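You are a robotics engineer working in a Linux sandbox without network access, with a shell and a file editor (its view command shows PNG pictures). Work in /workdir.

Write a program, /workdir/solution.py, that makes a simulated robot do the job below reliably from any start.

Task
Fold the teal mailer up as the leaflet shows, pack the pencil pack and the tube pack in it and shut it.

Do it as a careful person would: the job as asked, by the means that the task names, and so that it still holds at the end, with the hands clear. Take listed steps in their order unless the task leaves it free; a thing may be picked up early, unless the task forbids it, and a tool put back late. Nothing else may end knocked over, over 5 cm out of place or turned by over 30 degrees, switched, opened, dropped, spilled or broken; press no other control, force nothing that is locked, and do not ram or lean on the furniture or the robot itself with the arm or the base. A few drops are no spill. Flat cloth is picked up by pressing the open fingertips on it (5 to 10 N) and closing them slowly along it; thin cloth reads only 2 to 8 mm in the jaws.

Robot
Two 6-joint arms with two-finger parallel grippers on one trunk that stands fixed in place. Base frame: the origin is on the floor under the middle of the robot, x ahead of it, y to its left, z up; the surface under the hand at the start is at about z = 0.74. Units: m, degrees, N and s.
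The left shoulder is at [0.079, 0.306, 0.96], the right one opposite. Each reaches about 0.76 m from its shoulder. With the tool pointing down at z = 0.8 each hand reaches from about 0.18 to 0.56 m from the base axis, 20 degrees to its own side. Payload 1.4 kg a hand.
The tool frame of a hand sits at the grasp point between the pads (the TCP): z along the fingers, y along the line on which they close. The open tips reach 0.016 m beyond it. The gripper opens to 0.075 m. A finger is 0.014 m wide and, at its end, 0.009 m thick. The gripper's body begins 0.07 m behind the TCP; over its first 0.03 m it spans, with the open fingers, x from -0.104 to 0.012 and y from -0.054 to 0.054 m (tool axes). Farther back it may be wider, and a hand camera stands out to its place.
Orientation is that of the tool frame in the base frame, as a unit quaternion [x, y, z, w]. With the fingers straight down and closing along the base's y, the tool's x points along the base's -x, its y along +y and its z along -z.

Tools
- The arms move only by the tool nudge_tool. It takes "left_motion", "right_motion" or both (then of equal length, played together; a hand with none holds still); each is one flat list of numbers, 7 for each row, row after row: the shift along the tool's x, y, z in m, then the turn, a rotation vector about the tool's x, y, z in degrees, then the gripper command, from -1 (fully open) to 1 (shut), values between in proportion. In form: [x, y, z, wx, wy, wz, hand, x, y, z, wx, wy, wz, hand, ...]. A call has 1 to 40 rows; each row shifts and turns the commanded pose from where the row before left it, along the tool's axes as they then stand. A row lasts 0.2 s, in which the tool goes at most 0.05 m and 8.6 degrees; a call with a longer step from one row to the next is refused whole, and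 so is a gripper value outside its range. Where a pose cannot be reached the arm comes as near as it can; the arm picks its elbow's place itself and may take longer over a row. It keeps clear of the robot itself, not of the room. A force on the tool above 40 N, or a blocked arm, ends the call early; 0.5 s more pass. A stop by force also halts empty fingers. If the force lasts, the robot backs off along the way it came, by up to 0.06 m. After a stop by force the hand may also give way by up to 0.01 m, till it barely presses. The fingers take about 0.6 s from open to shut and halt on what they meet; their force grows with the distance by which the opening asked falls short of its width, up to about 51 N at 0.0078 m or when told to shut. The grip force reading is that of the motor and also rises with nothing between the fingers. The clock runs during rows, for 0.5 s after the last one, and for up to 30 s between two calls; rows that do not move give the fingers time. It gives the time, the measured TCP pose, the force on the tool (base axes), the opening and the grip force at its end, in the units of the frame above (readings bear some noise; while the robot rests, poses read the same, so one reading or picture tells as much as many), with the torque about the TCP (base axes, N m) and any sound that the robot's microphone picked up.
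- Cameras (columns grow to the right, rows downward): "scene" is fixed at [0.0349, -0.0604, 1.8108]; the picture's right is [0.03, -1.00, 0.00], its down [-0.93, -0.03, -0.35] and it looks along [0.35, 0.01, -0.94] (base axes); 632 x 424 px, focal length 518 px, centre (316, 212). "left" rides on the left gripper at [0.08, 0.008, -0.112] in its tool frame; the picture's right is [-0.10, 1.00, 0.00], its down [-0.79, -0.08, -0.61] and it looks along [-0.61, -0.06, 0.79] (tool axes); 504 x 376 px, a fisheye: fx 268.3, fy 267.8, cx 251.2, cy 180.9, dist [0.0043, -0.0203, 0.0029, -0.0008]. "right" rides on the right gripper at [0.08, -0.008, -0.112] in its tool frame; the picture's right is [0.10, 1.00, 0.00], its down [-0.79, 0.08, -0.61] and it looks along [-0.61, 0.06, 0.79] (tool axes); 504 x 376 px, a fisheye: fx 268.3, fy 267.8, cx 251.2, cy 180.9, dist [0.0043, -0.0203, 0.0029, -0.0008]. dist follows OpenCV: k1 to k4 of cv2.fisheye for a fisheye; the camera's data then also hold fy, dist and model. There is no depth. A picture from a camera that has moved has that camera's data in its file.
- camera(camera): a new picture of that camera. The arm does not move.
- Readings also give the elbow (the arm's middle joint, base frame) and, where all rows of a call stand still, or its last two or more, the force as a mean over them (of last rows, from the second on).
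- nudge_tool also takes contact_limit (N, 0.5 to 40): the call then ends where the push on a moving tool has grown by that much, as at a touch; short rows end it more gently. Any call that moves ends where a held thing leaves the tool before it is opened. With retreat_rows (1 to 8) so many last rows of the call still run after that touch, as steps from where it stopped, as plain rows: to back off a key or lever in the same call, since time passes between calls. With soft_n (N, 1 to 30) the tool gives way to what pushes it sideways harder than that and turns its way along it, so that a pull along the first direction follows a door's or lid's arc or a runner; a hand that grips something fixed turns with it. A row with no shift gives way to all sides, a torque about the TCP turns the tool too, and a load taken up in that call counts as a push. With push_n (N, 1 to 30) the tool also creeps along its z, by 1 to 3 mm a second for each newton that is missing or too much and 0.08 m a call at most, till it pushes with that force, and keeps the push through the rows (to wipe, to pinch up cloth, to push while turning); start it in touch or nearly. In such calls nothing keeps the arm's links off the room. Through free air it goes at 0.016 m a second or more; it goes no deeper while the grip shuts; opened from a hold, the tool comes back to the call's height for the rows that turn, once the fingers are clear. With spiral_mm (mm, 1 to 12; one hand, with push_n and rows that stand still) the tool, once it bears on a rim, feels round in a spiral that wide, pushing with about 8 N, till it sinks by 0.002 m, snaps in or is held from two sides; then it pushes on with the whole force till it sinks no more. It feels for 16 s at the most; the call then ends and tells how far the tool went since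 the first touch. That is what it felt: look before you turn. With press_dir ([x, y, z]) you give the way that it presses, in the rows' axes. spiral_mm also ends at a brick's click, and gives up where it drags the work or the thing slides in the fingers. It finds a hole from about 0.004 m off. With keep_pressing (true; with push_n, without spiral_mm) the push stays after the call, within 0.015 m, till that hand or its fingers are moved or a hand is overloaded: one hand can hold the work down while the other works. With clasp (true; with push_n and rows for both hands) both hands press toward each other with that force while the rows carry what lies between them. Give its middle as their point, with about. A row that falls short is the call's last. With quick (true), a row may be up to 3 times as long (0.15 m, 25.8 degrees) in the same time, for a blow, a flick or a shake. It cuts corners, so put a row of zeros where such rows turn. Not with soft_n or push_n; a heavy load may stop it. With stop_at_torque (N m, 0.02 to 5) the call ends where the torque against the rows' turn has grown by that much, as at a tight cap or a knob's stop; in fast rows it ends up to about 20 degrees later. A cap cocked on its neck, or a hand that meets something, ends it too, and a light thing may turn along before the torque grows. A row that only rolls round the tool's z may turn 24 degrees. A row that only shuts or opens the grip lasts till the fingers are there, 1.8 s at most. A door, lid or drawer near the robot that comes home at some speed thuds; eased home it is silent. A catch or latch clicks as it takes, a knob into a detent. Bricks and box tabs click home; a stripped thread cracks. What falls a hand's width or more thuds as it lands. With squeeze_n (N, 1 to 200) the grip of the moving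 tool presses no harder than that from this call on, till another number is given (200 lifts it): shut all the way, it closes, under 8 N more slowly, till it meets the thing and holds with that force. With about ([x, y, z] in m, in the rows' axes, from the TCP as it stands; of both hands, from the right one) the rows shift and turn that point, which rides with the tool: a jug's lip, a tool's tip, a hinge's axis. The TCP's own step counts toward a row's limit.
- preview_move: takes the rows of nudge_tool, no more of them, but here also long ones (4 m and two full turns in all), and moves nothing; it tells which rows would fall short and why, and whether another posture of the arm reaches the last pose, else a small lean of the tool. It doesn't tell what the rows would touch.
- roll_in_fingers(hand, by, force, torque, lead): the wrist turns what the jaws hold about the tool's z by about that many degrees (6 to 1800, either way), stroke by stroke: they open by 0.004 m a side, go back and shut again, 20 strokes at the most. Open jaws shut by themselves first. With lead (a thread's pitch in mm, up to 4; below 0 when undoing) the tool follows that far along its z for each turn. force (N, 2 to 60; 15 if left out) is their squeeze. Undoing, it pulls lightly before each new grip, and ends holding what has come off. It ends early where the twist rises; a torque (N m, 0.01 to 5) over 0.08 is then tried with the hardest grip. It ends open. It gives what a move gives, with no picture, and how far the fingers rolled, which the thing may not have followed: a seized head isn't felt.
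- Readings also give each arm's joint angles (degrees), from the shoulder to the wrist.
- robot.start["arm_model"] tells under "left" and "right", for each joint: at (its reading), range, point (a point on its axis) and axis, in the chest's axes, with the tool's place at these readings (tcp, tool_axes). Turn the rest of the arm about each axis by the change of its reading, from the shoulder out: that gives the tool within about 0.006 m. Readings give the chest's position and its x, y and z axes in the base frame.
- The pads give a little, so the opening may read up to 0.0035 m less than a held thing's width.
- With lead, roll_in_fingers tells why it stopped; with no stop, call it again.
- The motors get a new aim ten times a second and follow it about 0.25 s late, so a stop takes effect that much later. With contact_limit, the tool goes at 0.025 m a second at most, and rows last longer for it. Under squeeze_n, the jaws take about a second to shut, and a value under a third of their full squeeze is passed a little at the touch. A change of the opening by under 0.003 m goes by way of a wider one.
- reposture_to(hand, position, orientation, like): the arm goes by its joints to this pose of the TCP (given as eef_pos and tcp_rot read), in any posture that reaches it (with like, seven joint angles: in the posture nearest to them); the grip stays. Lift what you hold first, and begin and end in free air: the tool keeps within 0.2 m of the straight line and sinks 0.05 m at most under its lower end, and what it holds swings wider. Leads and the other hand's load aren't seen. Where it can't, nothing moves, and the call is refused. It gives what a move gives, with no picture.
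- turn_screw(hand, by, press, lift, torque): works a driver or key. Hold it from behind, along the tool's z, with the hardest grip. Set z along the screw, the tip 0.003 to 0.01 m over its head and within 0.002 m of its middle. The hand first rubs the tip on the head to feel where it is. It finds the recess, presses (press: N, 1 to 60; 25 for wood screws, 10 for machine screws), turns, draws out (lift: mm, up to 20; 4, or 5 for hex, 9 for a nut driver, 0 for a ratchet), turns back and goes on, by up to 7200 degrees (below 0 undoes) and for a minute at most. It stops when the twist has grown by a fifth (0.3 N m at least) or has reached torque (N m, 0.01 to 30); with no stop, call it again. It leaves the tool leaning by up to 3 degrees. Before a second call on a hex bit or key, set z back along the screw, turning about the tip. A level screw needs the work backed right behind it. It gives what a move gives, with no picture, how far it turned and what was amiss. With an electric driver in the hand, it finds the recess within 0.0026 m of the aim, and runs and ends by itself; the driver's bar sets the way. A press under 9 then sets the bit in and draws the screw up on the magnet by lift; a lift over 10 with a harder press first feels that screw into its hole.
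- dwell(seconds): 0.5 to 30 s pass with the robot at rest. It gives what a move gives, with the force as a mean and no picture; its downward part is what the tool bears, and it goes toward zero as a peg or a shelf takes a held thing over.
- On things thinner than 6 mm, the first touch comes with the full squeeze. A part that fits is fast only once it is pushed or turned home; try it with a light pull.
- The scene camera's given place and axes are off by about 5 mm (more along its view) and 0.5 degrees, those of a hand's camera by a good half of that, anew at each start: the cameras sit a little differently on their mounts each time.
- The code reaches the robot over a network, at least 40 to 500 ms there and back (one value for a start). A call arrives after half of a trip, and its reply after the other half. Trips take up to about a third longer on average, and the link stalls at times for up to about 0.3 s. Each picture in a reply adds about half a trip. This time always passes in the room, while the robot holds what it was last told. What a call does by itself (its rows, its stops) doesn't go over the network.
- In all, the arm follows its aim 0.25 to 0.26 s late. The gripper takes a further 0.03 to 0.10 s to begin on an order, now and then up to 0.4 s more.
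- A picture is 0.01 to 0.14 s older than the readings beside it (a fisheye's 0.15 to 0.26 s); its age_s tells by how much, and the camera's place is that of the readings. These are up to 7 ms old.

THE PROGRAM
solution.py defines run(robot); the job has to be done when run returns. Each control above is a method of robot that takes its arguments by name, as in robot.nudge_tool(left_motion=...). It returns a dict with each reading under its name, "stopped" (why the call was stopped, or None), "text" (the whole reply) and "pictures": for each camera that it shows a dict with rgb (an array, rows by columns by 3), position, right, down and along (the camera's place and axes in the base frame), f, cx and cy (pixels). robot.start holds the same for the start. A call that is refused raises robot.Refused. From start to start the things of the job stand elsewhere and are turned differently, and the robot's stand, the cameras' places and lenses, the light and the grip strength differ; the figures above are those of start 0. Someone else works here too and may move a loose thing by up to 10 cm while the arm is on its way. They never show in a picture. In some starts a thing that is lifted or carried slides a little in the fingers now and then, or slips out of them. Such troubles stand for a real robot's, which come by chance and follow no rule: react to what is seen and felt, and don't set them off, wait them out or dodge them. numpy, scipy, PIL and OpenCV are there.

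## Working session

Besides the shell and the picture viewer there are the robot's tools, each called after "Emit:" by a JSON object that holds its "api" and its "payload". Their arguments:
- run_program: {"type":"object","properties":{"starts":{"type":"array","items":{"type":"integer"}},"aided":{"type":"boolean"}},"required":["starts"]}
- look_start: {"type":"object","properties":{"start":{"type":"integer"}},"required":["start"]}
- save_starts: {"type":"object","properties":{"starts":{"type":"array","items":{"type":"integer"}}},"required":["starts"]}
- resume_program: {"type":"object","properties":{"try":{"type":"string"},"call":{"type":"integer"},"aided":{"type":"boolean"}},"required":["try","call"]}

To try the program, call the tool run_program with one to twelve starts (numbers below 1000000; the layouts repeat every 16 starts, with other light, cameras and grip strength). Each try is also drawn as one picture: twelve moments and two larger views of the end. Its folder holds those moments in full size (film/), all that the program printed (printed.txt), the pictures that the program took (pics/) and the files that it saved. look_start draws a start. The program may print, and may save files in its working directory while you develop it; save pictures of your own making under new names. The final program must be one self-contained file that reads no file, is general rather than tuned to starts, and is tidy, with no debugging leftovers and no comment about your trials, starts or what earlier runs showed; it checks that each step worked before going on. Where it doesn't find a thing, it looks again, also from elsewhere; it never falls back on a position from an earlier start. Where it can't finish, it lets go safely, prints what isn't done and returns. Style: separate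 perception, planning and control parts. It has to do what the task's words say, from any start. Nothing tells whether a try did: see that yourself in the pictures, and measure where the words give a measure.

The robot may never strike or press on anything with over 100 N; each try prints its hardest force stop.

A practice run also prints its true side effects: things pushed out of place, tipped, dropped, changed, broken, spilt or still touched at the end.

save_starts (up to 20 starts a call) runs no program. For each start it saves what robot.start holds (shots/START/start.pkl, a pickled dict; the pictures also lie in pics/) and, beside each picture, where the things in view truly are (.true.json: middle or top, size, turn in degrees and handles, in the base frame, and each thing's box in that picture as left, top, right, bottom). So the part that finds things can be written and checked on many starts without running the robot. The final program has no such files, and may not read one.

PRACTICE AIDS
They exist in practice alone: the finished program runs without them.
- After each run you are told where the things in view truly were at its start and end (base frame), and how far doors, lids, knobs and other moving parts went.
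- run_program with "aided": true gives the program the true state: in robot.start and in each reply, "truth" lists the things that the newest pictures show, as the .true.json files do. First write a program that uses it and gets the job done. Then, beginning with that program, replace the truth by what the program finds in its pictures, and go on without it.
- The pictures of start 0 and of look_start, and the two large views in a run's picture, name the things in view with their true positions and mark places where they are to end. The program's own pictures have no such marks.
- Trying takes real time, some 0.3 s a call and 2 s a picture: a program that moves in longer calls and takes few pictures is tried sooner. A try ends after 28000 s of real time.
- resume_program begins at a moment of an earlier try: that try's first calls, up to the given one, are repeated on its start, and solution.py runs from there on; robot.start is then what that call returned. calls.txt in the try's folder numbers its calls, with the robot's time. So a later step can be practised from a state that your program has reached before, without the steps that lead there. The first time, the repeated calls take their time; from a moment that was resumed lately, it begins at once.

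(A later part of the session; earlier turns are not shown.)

```bash
cd /workdir; for r in 1 6; do echo == $r; grep -v "PACK\|ROOM" runs/075_start$r/log.txt | sed -n '5,16p' | cut -c1-190; done; echo; for r in 0 8 9 10 12 13; do echo == $r; grep -B2 "stopped\|fell short\|out of reach" runs/075_start$r/log.txt | sed "s/ t[0-9]*\/[0-9]* / /; s/the readings are from.*//; s/{'stopped': 'stopped in//" | cut -c1-220; done; tail -7 runs/075_start1/log.txt | cut -c1-1000
```

```text
== 1
   4 LOOK right find_things:10 good n65 s0.93 a0.98 loc[0 1 -0] dM[-0 -1 -1]   2.5s
5 approach:4 t25/105 [432 87 -90]  |L[-61 -35 19] e[-1 -3 -3] r[-0 0 -0] F[-1 -2 0] w74.9 
   6 LOOK left approach:5 good n85 s0.91 a0.98 loc[-1 0 0] dM[1 1 -1]   2.1s
7  t29/114 [432 87 -90]  |L[-61 -36 9] e[-1 -3 -1] r[-0 0 0] F[-0 1 -0] w74.9 
8  t30/115 [432 87 -90]  |L[-62 -34 7] e[-2 -4 4] r[-1 0 -0] F[-1 -3 7] w74.9 
9  t32/117 [432 87 -90]  |L[-64 -42 3] e[-4 -8 1] r[-2 1 0] F[0 7 24] w74.2 
10  t34/119 [432 87 -90]  |L[-65 -52 2] e[-5 -10 -2] r[-3 0 1] F[-0 7 24] w59.0 
11  t38/124 [430 87 -90]  |L[-66 -54 -1] e[-6 4 -2] r[0 2 1] F[-1 -1 24] w56.6 
12  t41/128 [430 87 -90]  |L[-65 -48 -1] e[-5 7 -0] r[2 1 -1] F[0 -0 25] w50.7 
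13  t42/130 [430 87 -90]  |L[-63 -58 11] e[-3 -8 10] r[-2 1 -0] F[-2 -3 15] w73.9 
14  t45/132 [431 87 -90]  |L[-60 -50 40] e[-0 0 0] r[0 0 0] F[1 2 -1] w74.8 
15  t47/135 [431 87 -90]  |L[-61 -34 8] e[-1 -1 -2] r[-1 0 -0] F[-2 2 5] w74.8 
== 6
   3 LOOK left find_things:10 good n114 s0.96 a0.99 loc[0 -1 0] dM[3 2 -0]   2.9s
5 retire:5<more_views t24/77 [419 -23 -88]  |L[-184 -13 195] e[2 1 1] r[0 -0 -0] F[-1 -1 -0] w75.0 |R[135 -27 194] e[1 -2 0] r[-1 -0 -0] F[1 -2 -1] w75.2 
9 retire:5<more_views t31/111 [419 -23 -88]  |L[-425 11 193] e[-0 -3 -1] r[-1 0 -0] F[1 -2 -1] w75.0 |R[376 -15 194] e[1 -1 -0] r[0 -0 -0] F[-1 -2 -0] w75.2 
13 retire:5<more_views t39/142 [419 -23 -88]  |L[-188 -143 215] e[3 1 1] r[0 -0 0] F[1 1 1] w75.0 |R[129 -155 216] e[-0 0 2] r[0 0 0] F[-1 2 0] w75.2 
17 retire:5 t47/165 [419 -23 -88]  |R[241 -129 236] e[1 -0 2] r[1 -0 -0] F[0 1 -0] w75.2 
18 approach:4 t49/167 [419 -23 -88]  |L[-58 -35 20] e[2 -3 -2] r[-0 -0 -0] F[1 1 0] w75.0 
   19 LOOK left approach:5 good n108 s0.84 a0.99 loc[1 0 -1] dM[2 -1 -0]   2.1s
20  t52/177 [419 -23 -88]  |L[-60 -34 9] e[0 -1 -1] r[-1 0 -0] F[1 1 1] w75.0 
21  t54/178 [419 -23 -88]  |L[-61 -35 7] e[-1 -3 4] r[-1 0 -0] F[1 0 7] w74.9 
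22  t56/179 [419 -23 -88]  |L[-62 -41 1] e[-2 -6 -1] r[-3 -1 0] F[0 6 24] w74.4 
23  t58/182 [414 -22 -88]  |L[-62 -50 -0] e[-2 -9 -1] r[-4 -1 0] F[1 4 23] w59.6 
24  t61/186 [413 -22 -88]  |L[-62 -50 -1] e[-2 5 -0] r[1 1 -0] F[-1 -0 23] w56.0 

== 0
17  [343 -154 -101]  |R[34 189 5] e[-1 5 2] r[1 0 -0] F[0 -1 1] w75.3 
18  [343 -154 -101]  |R[40 189 -1] e[5 0 -3] r[0 -1 1] F[2 -9 23] w74.0 
19  [346 -155 -101]  |R[36 193 2] e[1 4 3] r[2 -0 1] F[-1 -1 1] w55.8  row 5 (right hand): the force on the tool passed its limit at 40 N (
--
24  [348 -155 -101]  |R[43 196 -4] e[8 9 -3] r[2 -2 1] F[1 -2 22] w53.8 
25  [348 -155 -101] tuck=10 |R[40 201 -6] e[5 -3 -2] r[-1 -1 1] F[1 1 24] w53.2 
26  [349 -155 -101] tuck=7 |R[37 205 0] e[2 4 6] r[2 1 0] F[0 -1 2] w44.6  row 10 (right hand): the arm was blocked (hand on something outside); the commanded pose is now the measured one', 'stopped in row 10 (right hand
== 8
10  [306 -113 -81]  |R[38 193 -2] e[3 8 -3] r[2 -1 1] F[2 -4 20] w56.4 
11  [306 -113 -81] tuck=10 |R[38 198 -4] e[3 -1 -1] r[-0 -1 1] F[1 3 22] w55.9 
12  [306 -113 -81] tuck=22 |R[35 208 1] e[-0 10 5] r[3 2 -1] F[1 -1 1] w44.4  row 14 (right hand): the arm was blocked; the commanded pose is now the measured one', 'stopped in row 14 (right hand)': 'the arm was blocked;
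13 let_go:6 [306 -113 -81]  |R[36 230 29] e[17 36 -30] r[-0 -0 -0] F[1 0 -1] w44.4  row 1 (right hand): the held thing left the tool; the commanded pose is now the measured one', 'stopped in row 1 (right hand)': 'the hel
--
17  [305 -113 -81]  |R[133 -3 7] e[2 -3 4] r[-1 -0 0] F[-1 -1 7] w74.8 
18  [305 -113 -81]  |R[137 -4 2] e[3 -4 0] r[-1 -3 1] F[-8 -1 29] w74.3 
19  [305 -113 -82]  |R[136 -7 7] e[-1 -7 5] r[-2 -1 0] F[0 1 -1] w67.1  row 3 (right hand): the force on the tool passed its limit at 40 N (
--
22  [304 -108 -82]  |R[137 3 4] e[8 3 1] r[0 -2 0] F[1 -1 8] w74.3 
23  [304 -108 -82]  |R[141 3 1] e[5 3 -1] r[0 -3 0] F[-7 -3 31] w74.6 
24  [305 -109 -82]  |R[137 -1 7] e[-4 -1 5] r[-1 -1 -0] F[-1 1 1] w71.8  row 1 (right hand): the force on the tool passed its limit at 40 N (
== 9
31  [492 96 -133]  |L[141 -32 2] e[3 -2 0] r[-1 -3 0] F[-4 -1 27] w68.5 {'head pan, tilt': [3.9, 54.1]}
32  [492 96 -133] in+=3 top+=4 |L[139 -31 2] e[-2 -1 -1] r[0 1 0] F[-0 -0 24] w67.4 {'head pan, tilt': [3.9, 54.1]}
33  [491 96 -133] in+=21 top+=0 |L[156 -41 4] e[16 -11 3] r[-3 -5 1] F[-0 1 0] w58.5  row 10 (left hand): the held thing left the tool; the commanded pose is now the measured one', 'head pan, tilt': [3.9, 54.1], 'stopped
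34 let_go:6 [492 96 -133]  |L[183 -37 31] e[33 1 -38] r[1 1 -1] F[-0 -2 1] w50.6  row 1 (left hand): the held thing left the tool; the commanded pose is now the measured one', 'head pan, tilt': [3.9, 54.1], 'stopped in r
== 10
12  [434 147 -73]  |L[-33 -39 -1] e[-3 -6 -3] r[-3 -0 0] F[-1 7 25] w74.0 
13  [431 146 -73]  |L[-33 -48 -3] e[-3 -9 -2] r[-4 -0 0] F[1 4 27] w59.3 
14  [431 146 -73]  |L[-34 -46 3] e[-4 8 6] r[4 2 0] F[-0 0 0] w59.3  row 11 (left hand): the force on the tool passed its limit at 40 N (
--
19  [427 145 -73]  |L[-31 -55 -2] e[-1 -10 -1] r[-4 -1 0] F[1 6 26] w59.9 
20  [426 145 -73]  |L[-31 -56 -3] e[-1 4 -0] r[0 1 0] F[-1 1 25] w57.2 
21  [426 145 -73]  |L[-34 -54 3] e[-4 4 5] r[36 20 -8] F[1 1 1] w56.6  row 1 (left hand): the force on the tool passed its limit at 40 N (
--
54  [428 149 -74]  |L[-131 -35 9] e[3 -5 6] r[-2 -0 0] F[1 -1 15] w74.8 
55  [428 149 -74]  |L[-135 -40 -3] e[-4 -10 -5] r[-2 4 -1] F[8 -1 30] w73.9 
56  [426 151 -74]  |L[-136 -44 5] e[-1 -14 8] r[-3 3 -0] F[1 0 1] w67.9  row 3 (left hand): the force on the tool passed its limit at 40 N (
== 12
20  [364 -69 -70]  |R[30 -34 9] e[-0 -2 -1] r[-1 -0 0] F[-0 1 1] w74.9 
21  [364 -69 -70]  |R[31 -34 6] e[1 -3 3] r[-1 -0 0] F[-1 0 8] w74.8 
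22  [364 -69 -70]  |R[30 -40 4] e[0 -5 2] r[-1 -0 0] F[1 4 17] w74.4 {'right hand out of reach, approached as far as the arm can': "row 4 (row 4: the arm would meet the robot's body; short by 0.007 m and 1.0 degrees)"}
--
27  [378 -143 -68]  |R[138 -74 6] e[5 -44 -4] r[-9 -0 -1] F[-3 2 18] w74.5 
28  [378 -143 -68]  |R[137 -74 4] e[9 -44 1] r[-10 -1 -1] F[-4 2 23] w74.5 
29  [378 -143 -68]  |R[134 -81 10] e[-3 -51 8] r[-12 -1 -1] F[-0 -0 1] w75.1  row 5 (right hand): the force on the tool passed its limit at 43 N (
== 13
10  [470 -169 135]  |R[62 -45 5] e[2 -10 -4] r[-3 -1 -0] F[1 5 20] w58.2 
11  [470 -168 135]  |R[60 -49 4] e[0 2 -1] r[0 -0 -0] F[1 -1 21] w57.0 
12  [473 -167 135]  |R[58 -55 8] e[-2 -6 5] r[-2 0 -0] F[0 -1 -1] w51.9  row 10 (right hand): the arm was blocked (hand on something outside); the commanded pose is now the measured one', 'stopped in row 10 (right hand)'
--
17  [471 -168 135]  |R[66 -28 7] e[6 -9 -3] r[-3 -2 -1] F[1 4 24] w58.5 
18  [472 -168 135]  |R[67 -31 2] e[7 2 -5] r[0 -2 -0] F[-2 -2 20] w59.9 
19  [472 -168 135]  |R[63 -35 6] e[3 -5 4] r[-2 -0 1] F[1 -0 0] w51.7  row 10 (right hand): the arm was blocked (hand on something outside); the commanded pose is now the measured one', 'stopped in row 10 (right hand)': 
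chest axes: [[1.0, 0.0, 0.0], [0.0, 1.0, 0.0], [0.0, 0.0, 1.0]]
[0.3241, 0.2516, 0.9707] [0.216, 0.976, -0.005, -0.006]
[0.3298, 0.2516, 0.9714] [0.216, 0.976, -0.005, 0.004]
[0.3298, 0.2516, 0.9714] [0.216, 0.976, -0.005, 0.005]
[0.3301, 0.2469, 0.9688] [0.214, 0.977, -0.004, -0.008]
END [425 85 -90] in+=19 in-=17 pen[622 324 748 5 0] tub[609 -161 748 160 0]
wall {'nudge_tool': 148, 'camera': 13} cpu 31 rss 141
```

```bash
cd /workdir; sed -n '58,64p' runs/074_start0/calls.txt | cut -c1-700; ls runs/074_start0 | head -30; grep -A12 REPOSTURE runs/075_start1/log.txt | cut -c1-300
```

```text
58 170.1 s camera
59 173.4 s nudge_tool
60 175.0 s nudge_tool
61 176.9 s nudge_tool
62 177.9 s nudge_tool
63 180.6 s nudge_tool
64 183.0 s nudge_tool
calls.txt
film
film.png
log.txt
pics
printed.txt
s022_hop.pkl
s022_pinch.pkl
s032_clamp.pkl
s040_hop.pkl
s040_pinch.pkl
s050_clamp.pkl
s056_hop.pkl
s056_pinch.pkl
s066_hop.pkl
s066_pinch.pkl
s076_hop.pkl
s076_pinch.pkl
solution.py
step0.pkl
step1.pkl
views
REPOSTURE [0.33 0.25 0.97] time: 151.6
left_eef_pos: [0.3241, 0.2516, 0.9706]
left_tcp_rot: [0.216, 0.976, -0.005, -0.007]
left_force: [-1.2, 0.5, -0.5]
left_ft_torque: [-0.03, 0.02, -0.01]
left_gripper_width: 0.0744
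left_gripper_force: 0.0
left_joint angles: [12.1, 9.3, 0.0, 96.7, 74.8, 89.5, -12.8]
left_elbow: [0.1235, 0.2887, 1.2222]
right_eef_pos: [0.31, -0.2633, 0.9885]
right_tcp_rot: [-0.233, 0.972, 0.008, 0.027]
right_force: [1.0, 0.4, 0.3]
right_ft_torque: [-0.01, -0.04, 0.0]
```

```bash
cd /workdir; wc -l src/*.py dev/*.py
```

```text
   264 src/a_geometry.py
   170 src/b1_finding.py
   154 src/b2_planning.py
   261 src/b3_strokes.py
   210 src/b4_plans.py
   431 src/b_perception.py
   176 src/c_control.py
   365 src/d_skills.py
   230 src/e_job.py
    37 dev/armfit.py
     9 dev/build.py
    33 dev/cam.py
   166 dev/clear.py
     8 dev/ed.py
    26 dev/feas.py
    35 dev/flatfit.py
    10 dev/flex.py
   160 dev/harness.py
    53 dev/kin.py
    20 dev/kin0.py
    73 dev/lab.py
   215 dev/lid.py
    13 dev/mont.py
    55 dev/mountfit.py
   105 dev/ops.py
    82 dev/ops2.py
    24 dev/ortho.py
  2262 dev/program.py
    80 dev/rig.py
    35 dev/rig2.py
   143 dev/rig3.py
    13 dev/t_find.py
    11 dev/t_pack.py
    47 dev/t_pinch.py
    25 dev/t_plan.py
    28 dev/t_track.py
    21 dev/viz.py
  6050 total
```

```bash
cd /workdir; cat src/c_control.py
```

```text
from b4_plans import *
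# ======================================================================================
# Control
# ======================================================================================


def need(condition, otherwise):
    if not condition:
        raise Setback(otherwise)


class Arm:
    """What one arm was told and what it read, and how both differ from where the tool truly is."""

    def __init__(self, hand, belief, reply):
        self.hand, self.belief, self.kinematics = hand, belief, KINEMATICS[hand]
        self.local, self.drift = np.zeros(6), np.zeros(6)
        self.take(reply)
        self.restart(self.width)

    def take(self, reply):
        self.read = pose(reply[self.hand + "_eef_pos"], Rotation.from_quat(reply[self.hand + "_tcp_rot"]).as_matrix())
        q = self.kinematics.solve(self.read)
        self.q = np.radians(np.delete(reply[self.hand + "_joint angles"], 2)) if q is None else q
        self.width = reply[self.hand + "_gripper_width"]
        self.force = np.array(reply[self.hand + "_force"])

    def restart(self, opening):
        self.told, self.way = self.read, Way(self.pose, opening)

    @property
    def offsets(self):
        return self.belief.x[Belief.JOINTS[self.hand]]

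    @property
    def pose(self):
        return nudged(self.kinematics.forward(self.q + self.offsets), self.local)

    def joints_for(self, T):
        q = self.kinematics.solve(nudged(T, -self.local))
        need(q is not None and (Kinematics.LOW < q - self.offsets).all() and (q - self.offsets < Kinematics.HIGH).all(),
             f"the {self.hand} hand cannot reach {np.round(T[:3, 3], 3)}")
        return q - self.offsets

    def rows(self, ways, shift, degrees, hold):
        """Commanded poses and grips along the ways, led on for the joints' friction and give."""
        path, last = [], self.way
        for way in ways:
            way.opening = last.opening if way.opening is None else way.opening
            count = max(steps(last.T, way.T, shift, degrees), int(np.linalg.norm(way.force - last.force) / 5) + 1)
            path += [last.toward(way, (i + 1) / count) for i in range(count)]
            last = way
        joints = [self.joints_for(way.T) for way in [self.way] + path]
        rows, told = [], self.told
        for way, before, q in zip(path, joints, joints[1:]):
            self.drift = np.clip(self.drift + (q - before) / np.radians(0.1), -1, 1)
            give = self.kinematics.jacobian(q).T @ way.wrench() / STIFFNESS
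            target = self.kinematics.forward(q + SAG + STICTION * self.drift + give)
            count = steps(told, target, 0.049, 8.5)
            grip = float(np.clip(1 - 2 * way.opening / OPEN, -1, 1))
            rows += [(between(told, target, (i + 1) / count), grip) for i in range(count)]
            told = target
        self.way = last
        return rows + rows[-1:] * hold


class Rig:
    """The robot's two arms and three cameras, with what is known about the mailer and the room."""

    def __init__(self, robot):
        self.robot, self.belief, self.room = robot, Belief(), Room()
        self.random, self.clicks = np.random.default_rng(0), 0
        self.arms = {hand: Arm(hand, self.belief, robot.start) for hand in HANDS}
        self.mounts = {hand: find_mount(Picture(robot.start["pictures"][hand]), hand) for hand in HANDS}

    @property
    def M(self):
        return self.belief.place()

    def move(self, hand, ways, shift=0.04, degrees=8, hold=0, **options):
        self.move_together({hand: ways}, shift, degrees, hold, **options)

    def move_together(self, ways, shift=0.04, degrees=8, hold=0, **options):
        """Move hands along their ways in steps no longer than shift and degrees, then hold for some rows."""
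        rows = {hand: self.arms[hand].rows(way if isinstance(way, list) else [way], shift, degrees, hold)
                for hand, way in ways.items()}
        length = max(map(len, rows.values()))
        for first in range(0, length, 40):
            motions, told = {}, {hand: self.arms[hand].told for hand in rows}
            for hand, path in rows.items():
                numbers = motions[hand + "_motion"] = []
                for T, grip in (path + path[-1:] * (length - len(path)))[first:first + 40]:
                    step, told[hand] = inverse(told[hand]) @ T, T
                    numbers += [round(float(n), 6) for n in (*step[:3, 3], *np.degrees(log_rot(step[:3, :3])), grip)]
            try:
                reply = self.robot.nudge_tool(**motions, **options)
            except self.robot.Refused as refusal:
                raise Setback(str(refusal)) from refusal
            for hand in rows:
                self.arms[hand].told = told[hand]
            self._take(reply)

    def _take(self, reply):
        trouble = reply["stopped"]
        self.clicks += "click" in str(reply.get("heard"))
        for hand, arm in self.arms.items():
            arm.take(reply)
            short = [reply[key] for key in reply if key.startswith(hand) and "out of reach" in key]
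            if reply["stopped"] or short:
                arm.restart(arm.way.opening)
                trouble = trouble or f"the {hand} hand fell short: {short[0]}"
        need(not trouble, trouble)

    def route(self, hand, goal, but=None):
        arm = self.arms[hand]
        goal.opening = arm.way.opening if goal.opening is None else goal.opening
        return route(hand, arm.way, goal, np.vstack([self.belief.points(), self.room.points(but)]), self.arms[OTHER[hand]].pose)

    def go(self, hand, goal, but=None, **options):
        """Move a hand through free air, unless it is there already."""
        way = self.arms[hand].way
        if steps(way.T, goal.T, 0.012, 3) > 1 or way.opening != goal.opening:
            self.move(hand, self.route(hand, goal, but), **options)

    def view(self, camera):
        picture = Picture(self.robot.camera(camera=camera)["pictures"][camera])
        arms = {hand: (arm.q, arm.width) for hand, arm in self.arms.items()}
        return View(picture, arms, *((camera, self.mounts[camera]) if camera in HANDS else ()))

    def sighting(self, view):
        return Sighting(self.belief, view, self.room)

    def learn(self, view):
        """Update the belief from a view, if it shows the mailer; the arms' ways keep meaning the poses they are in."""
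        fit = track(self.belief, view, self.room, self.random)
        if fit.sound:
            before = {hand: arm.pose for hand, arm in self.arms.items()}
            self.belief.x, self.belief.P = fit.x, fit.P
            if view.hand:
                self.arms[view.hand].local = fit.x[Belief.LOCAL].copy()
            for hand, arm in self.arms.items():
                arm.way.T = arm.pose @ inverse(before[hand]) @ arm.way.T
        return fit.sound

    def look(self, camera):
        self.belief.disturb(2 * MM, 1)
        return self.learn(self.view(camera))

    def expect(self, spread, angles):
        for name, degrees in angles.items():
            self.belief.expect_angle(name, degrees, spread)

    def approach(self, hand, ways_at, but=None, **options):
        """Go to the ways that belong to the mailer's place and look from there; follow if it lies elsewhere."""
        for _ in range(3):
            first, *further = ways_at(self.M)
            self.move(hand, self.route(hand, first, but) + further, **options)
            need(self.look(hand), f"the {hand} hand's camera does not find the mailer")
            if steps(self.arms[hand].way.T, ways_at(self.M)[-1].T, 0.018, 9) == 1:
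                return self.M
        raise Setback("the mailer does not keep still")

    def let_go(self, hand, opening=0.03, back=0.08, up=0.0):
        """Take the force off, open the jaws and draw back along the fingers."""
        arm = self.arms[hand]
        here = Way(arm.pose, arm.way.opening)
        options = [backed(Way(here.T, opening), back * t, up * t + 0.04 * rise) for t in (1, 0.6, 0.3) for rise in (0, 1)]
        away = next((way for way in options if comfort(hand, way) > 3), Way(here.T, opening))
        self.move(hand, [here] + [Way(here.T, opening) for _ in range(3)] + [away], shift=0.02, squeeze_n=200)

    def retire(self, *hands, spot=()):
        """Bring free hands to their perches."""
        goals = {hand: perch(hand, *spot) for hand in hands or HANDS}
        ways = {hand: self.route(hand, goal) for hand, goal in goals.items() if steps(self.arms[hand].way.T, goal.T, 0.03, 8) > 1}
        if ways:
            self.move_together(ways, squeeze_n=200)
```

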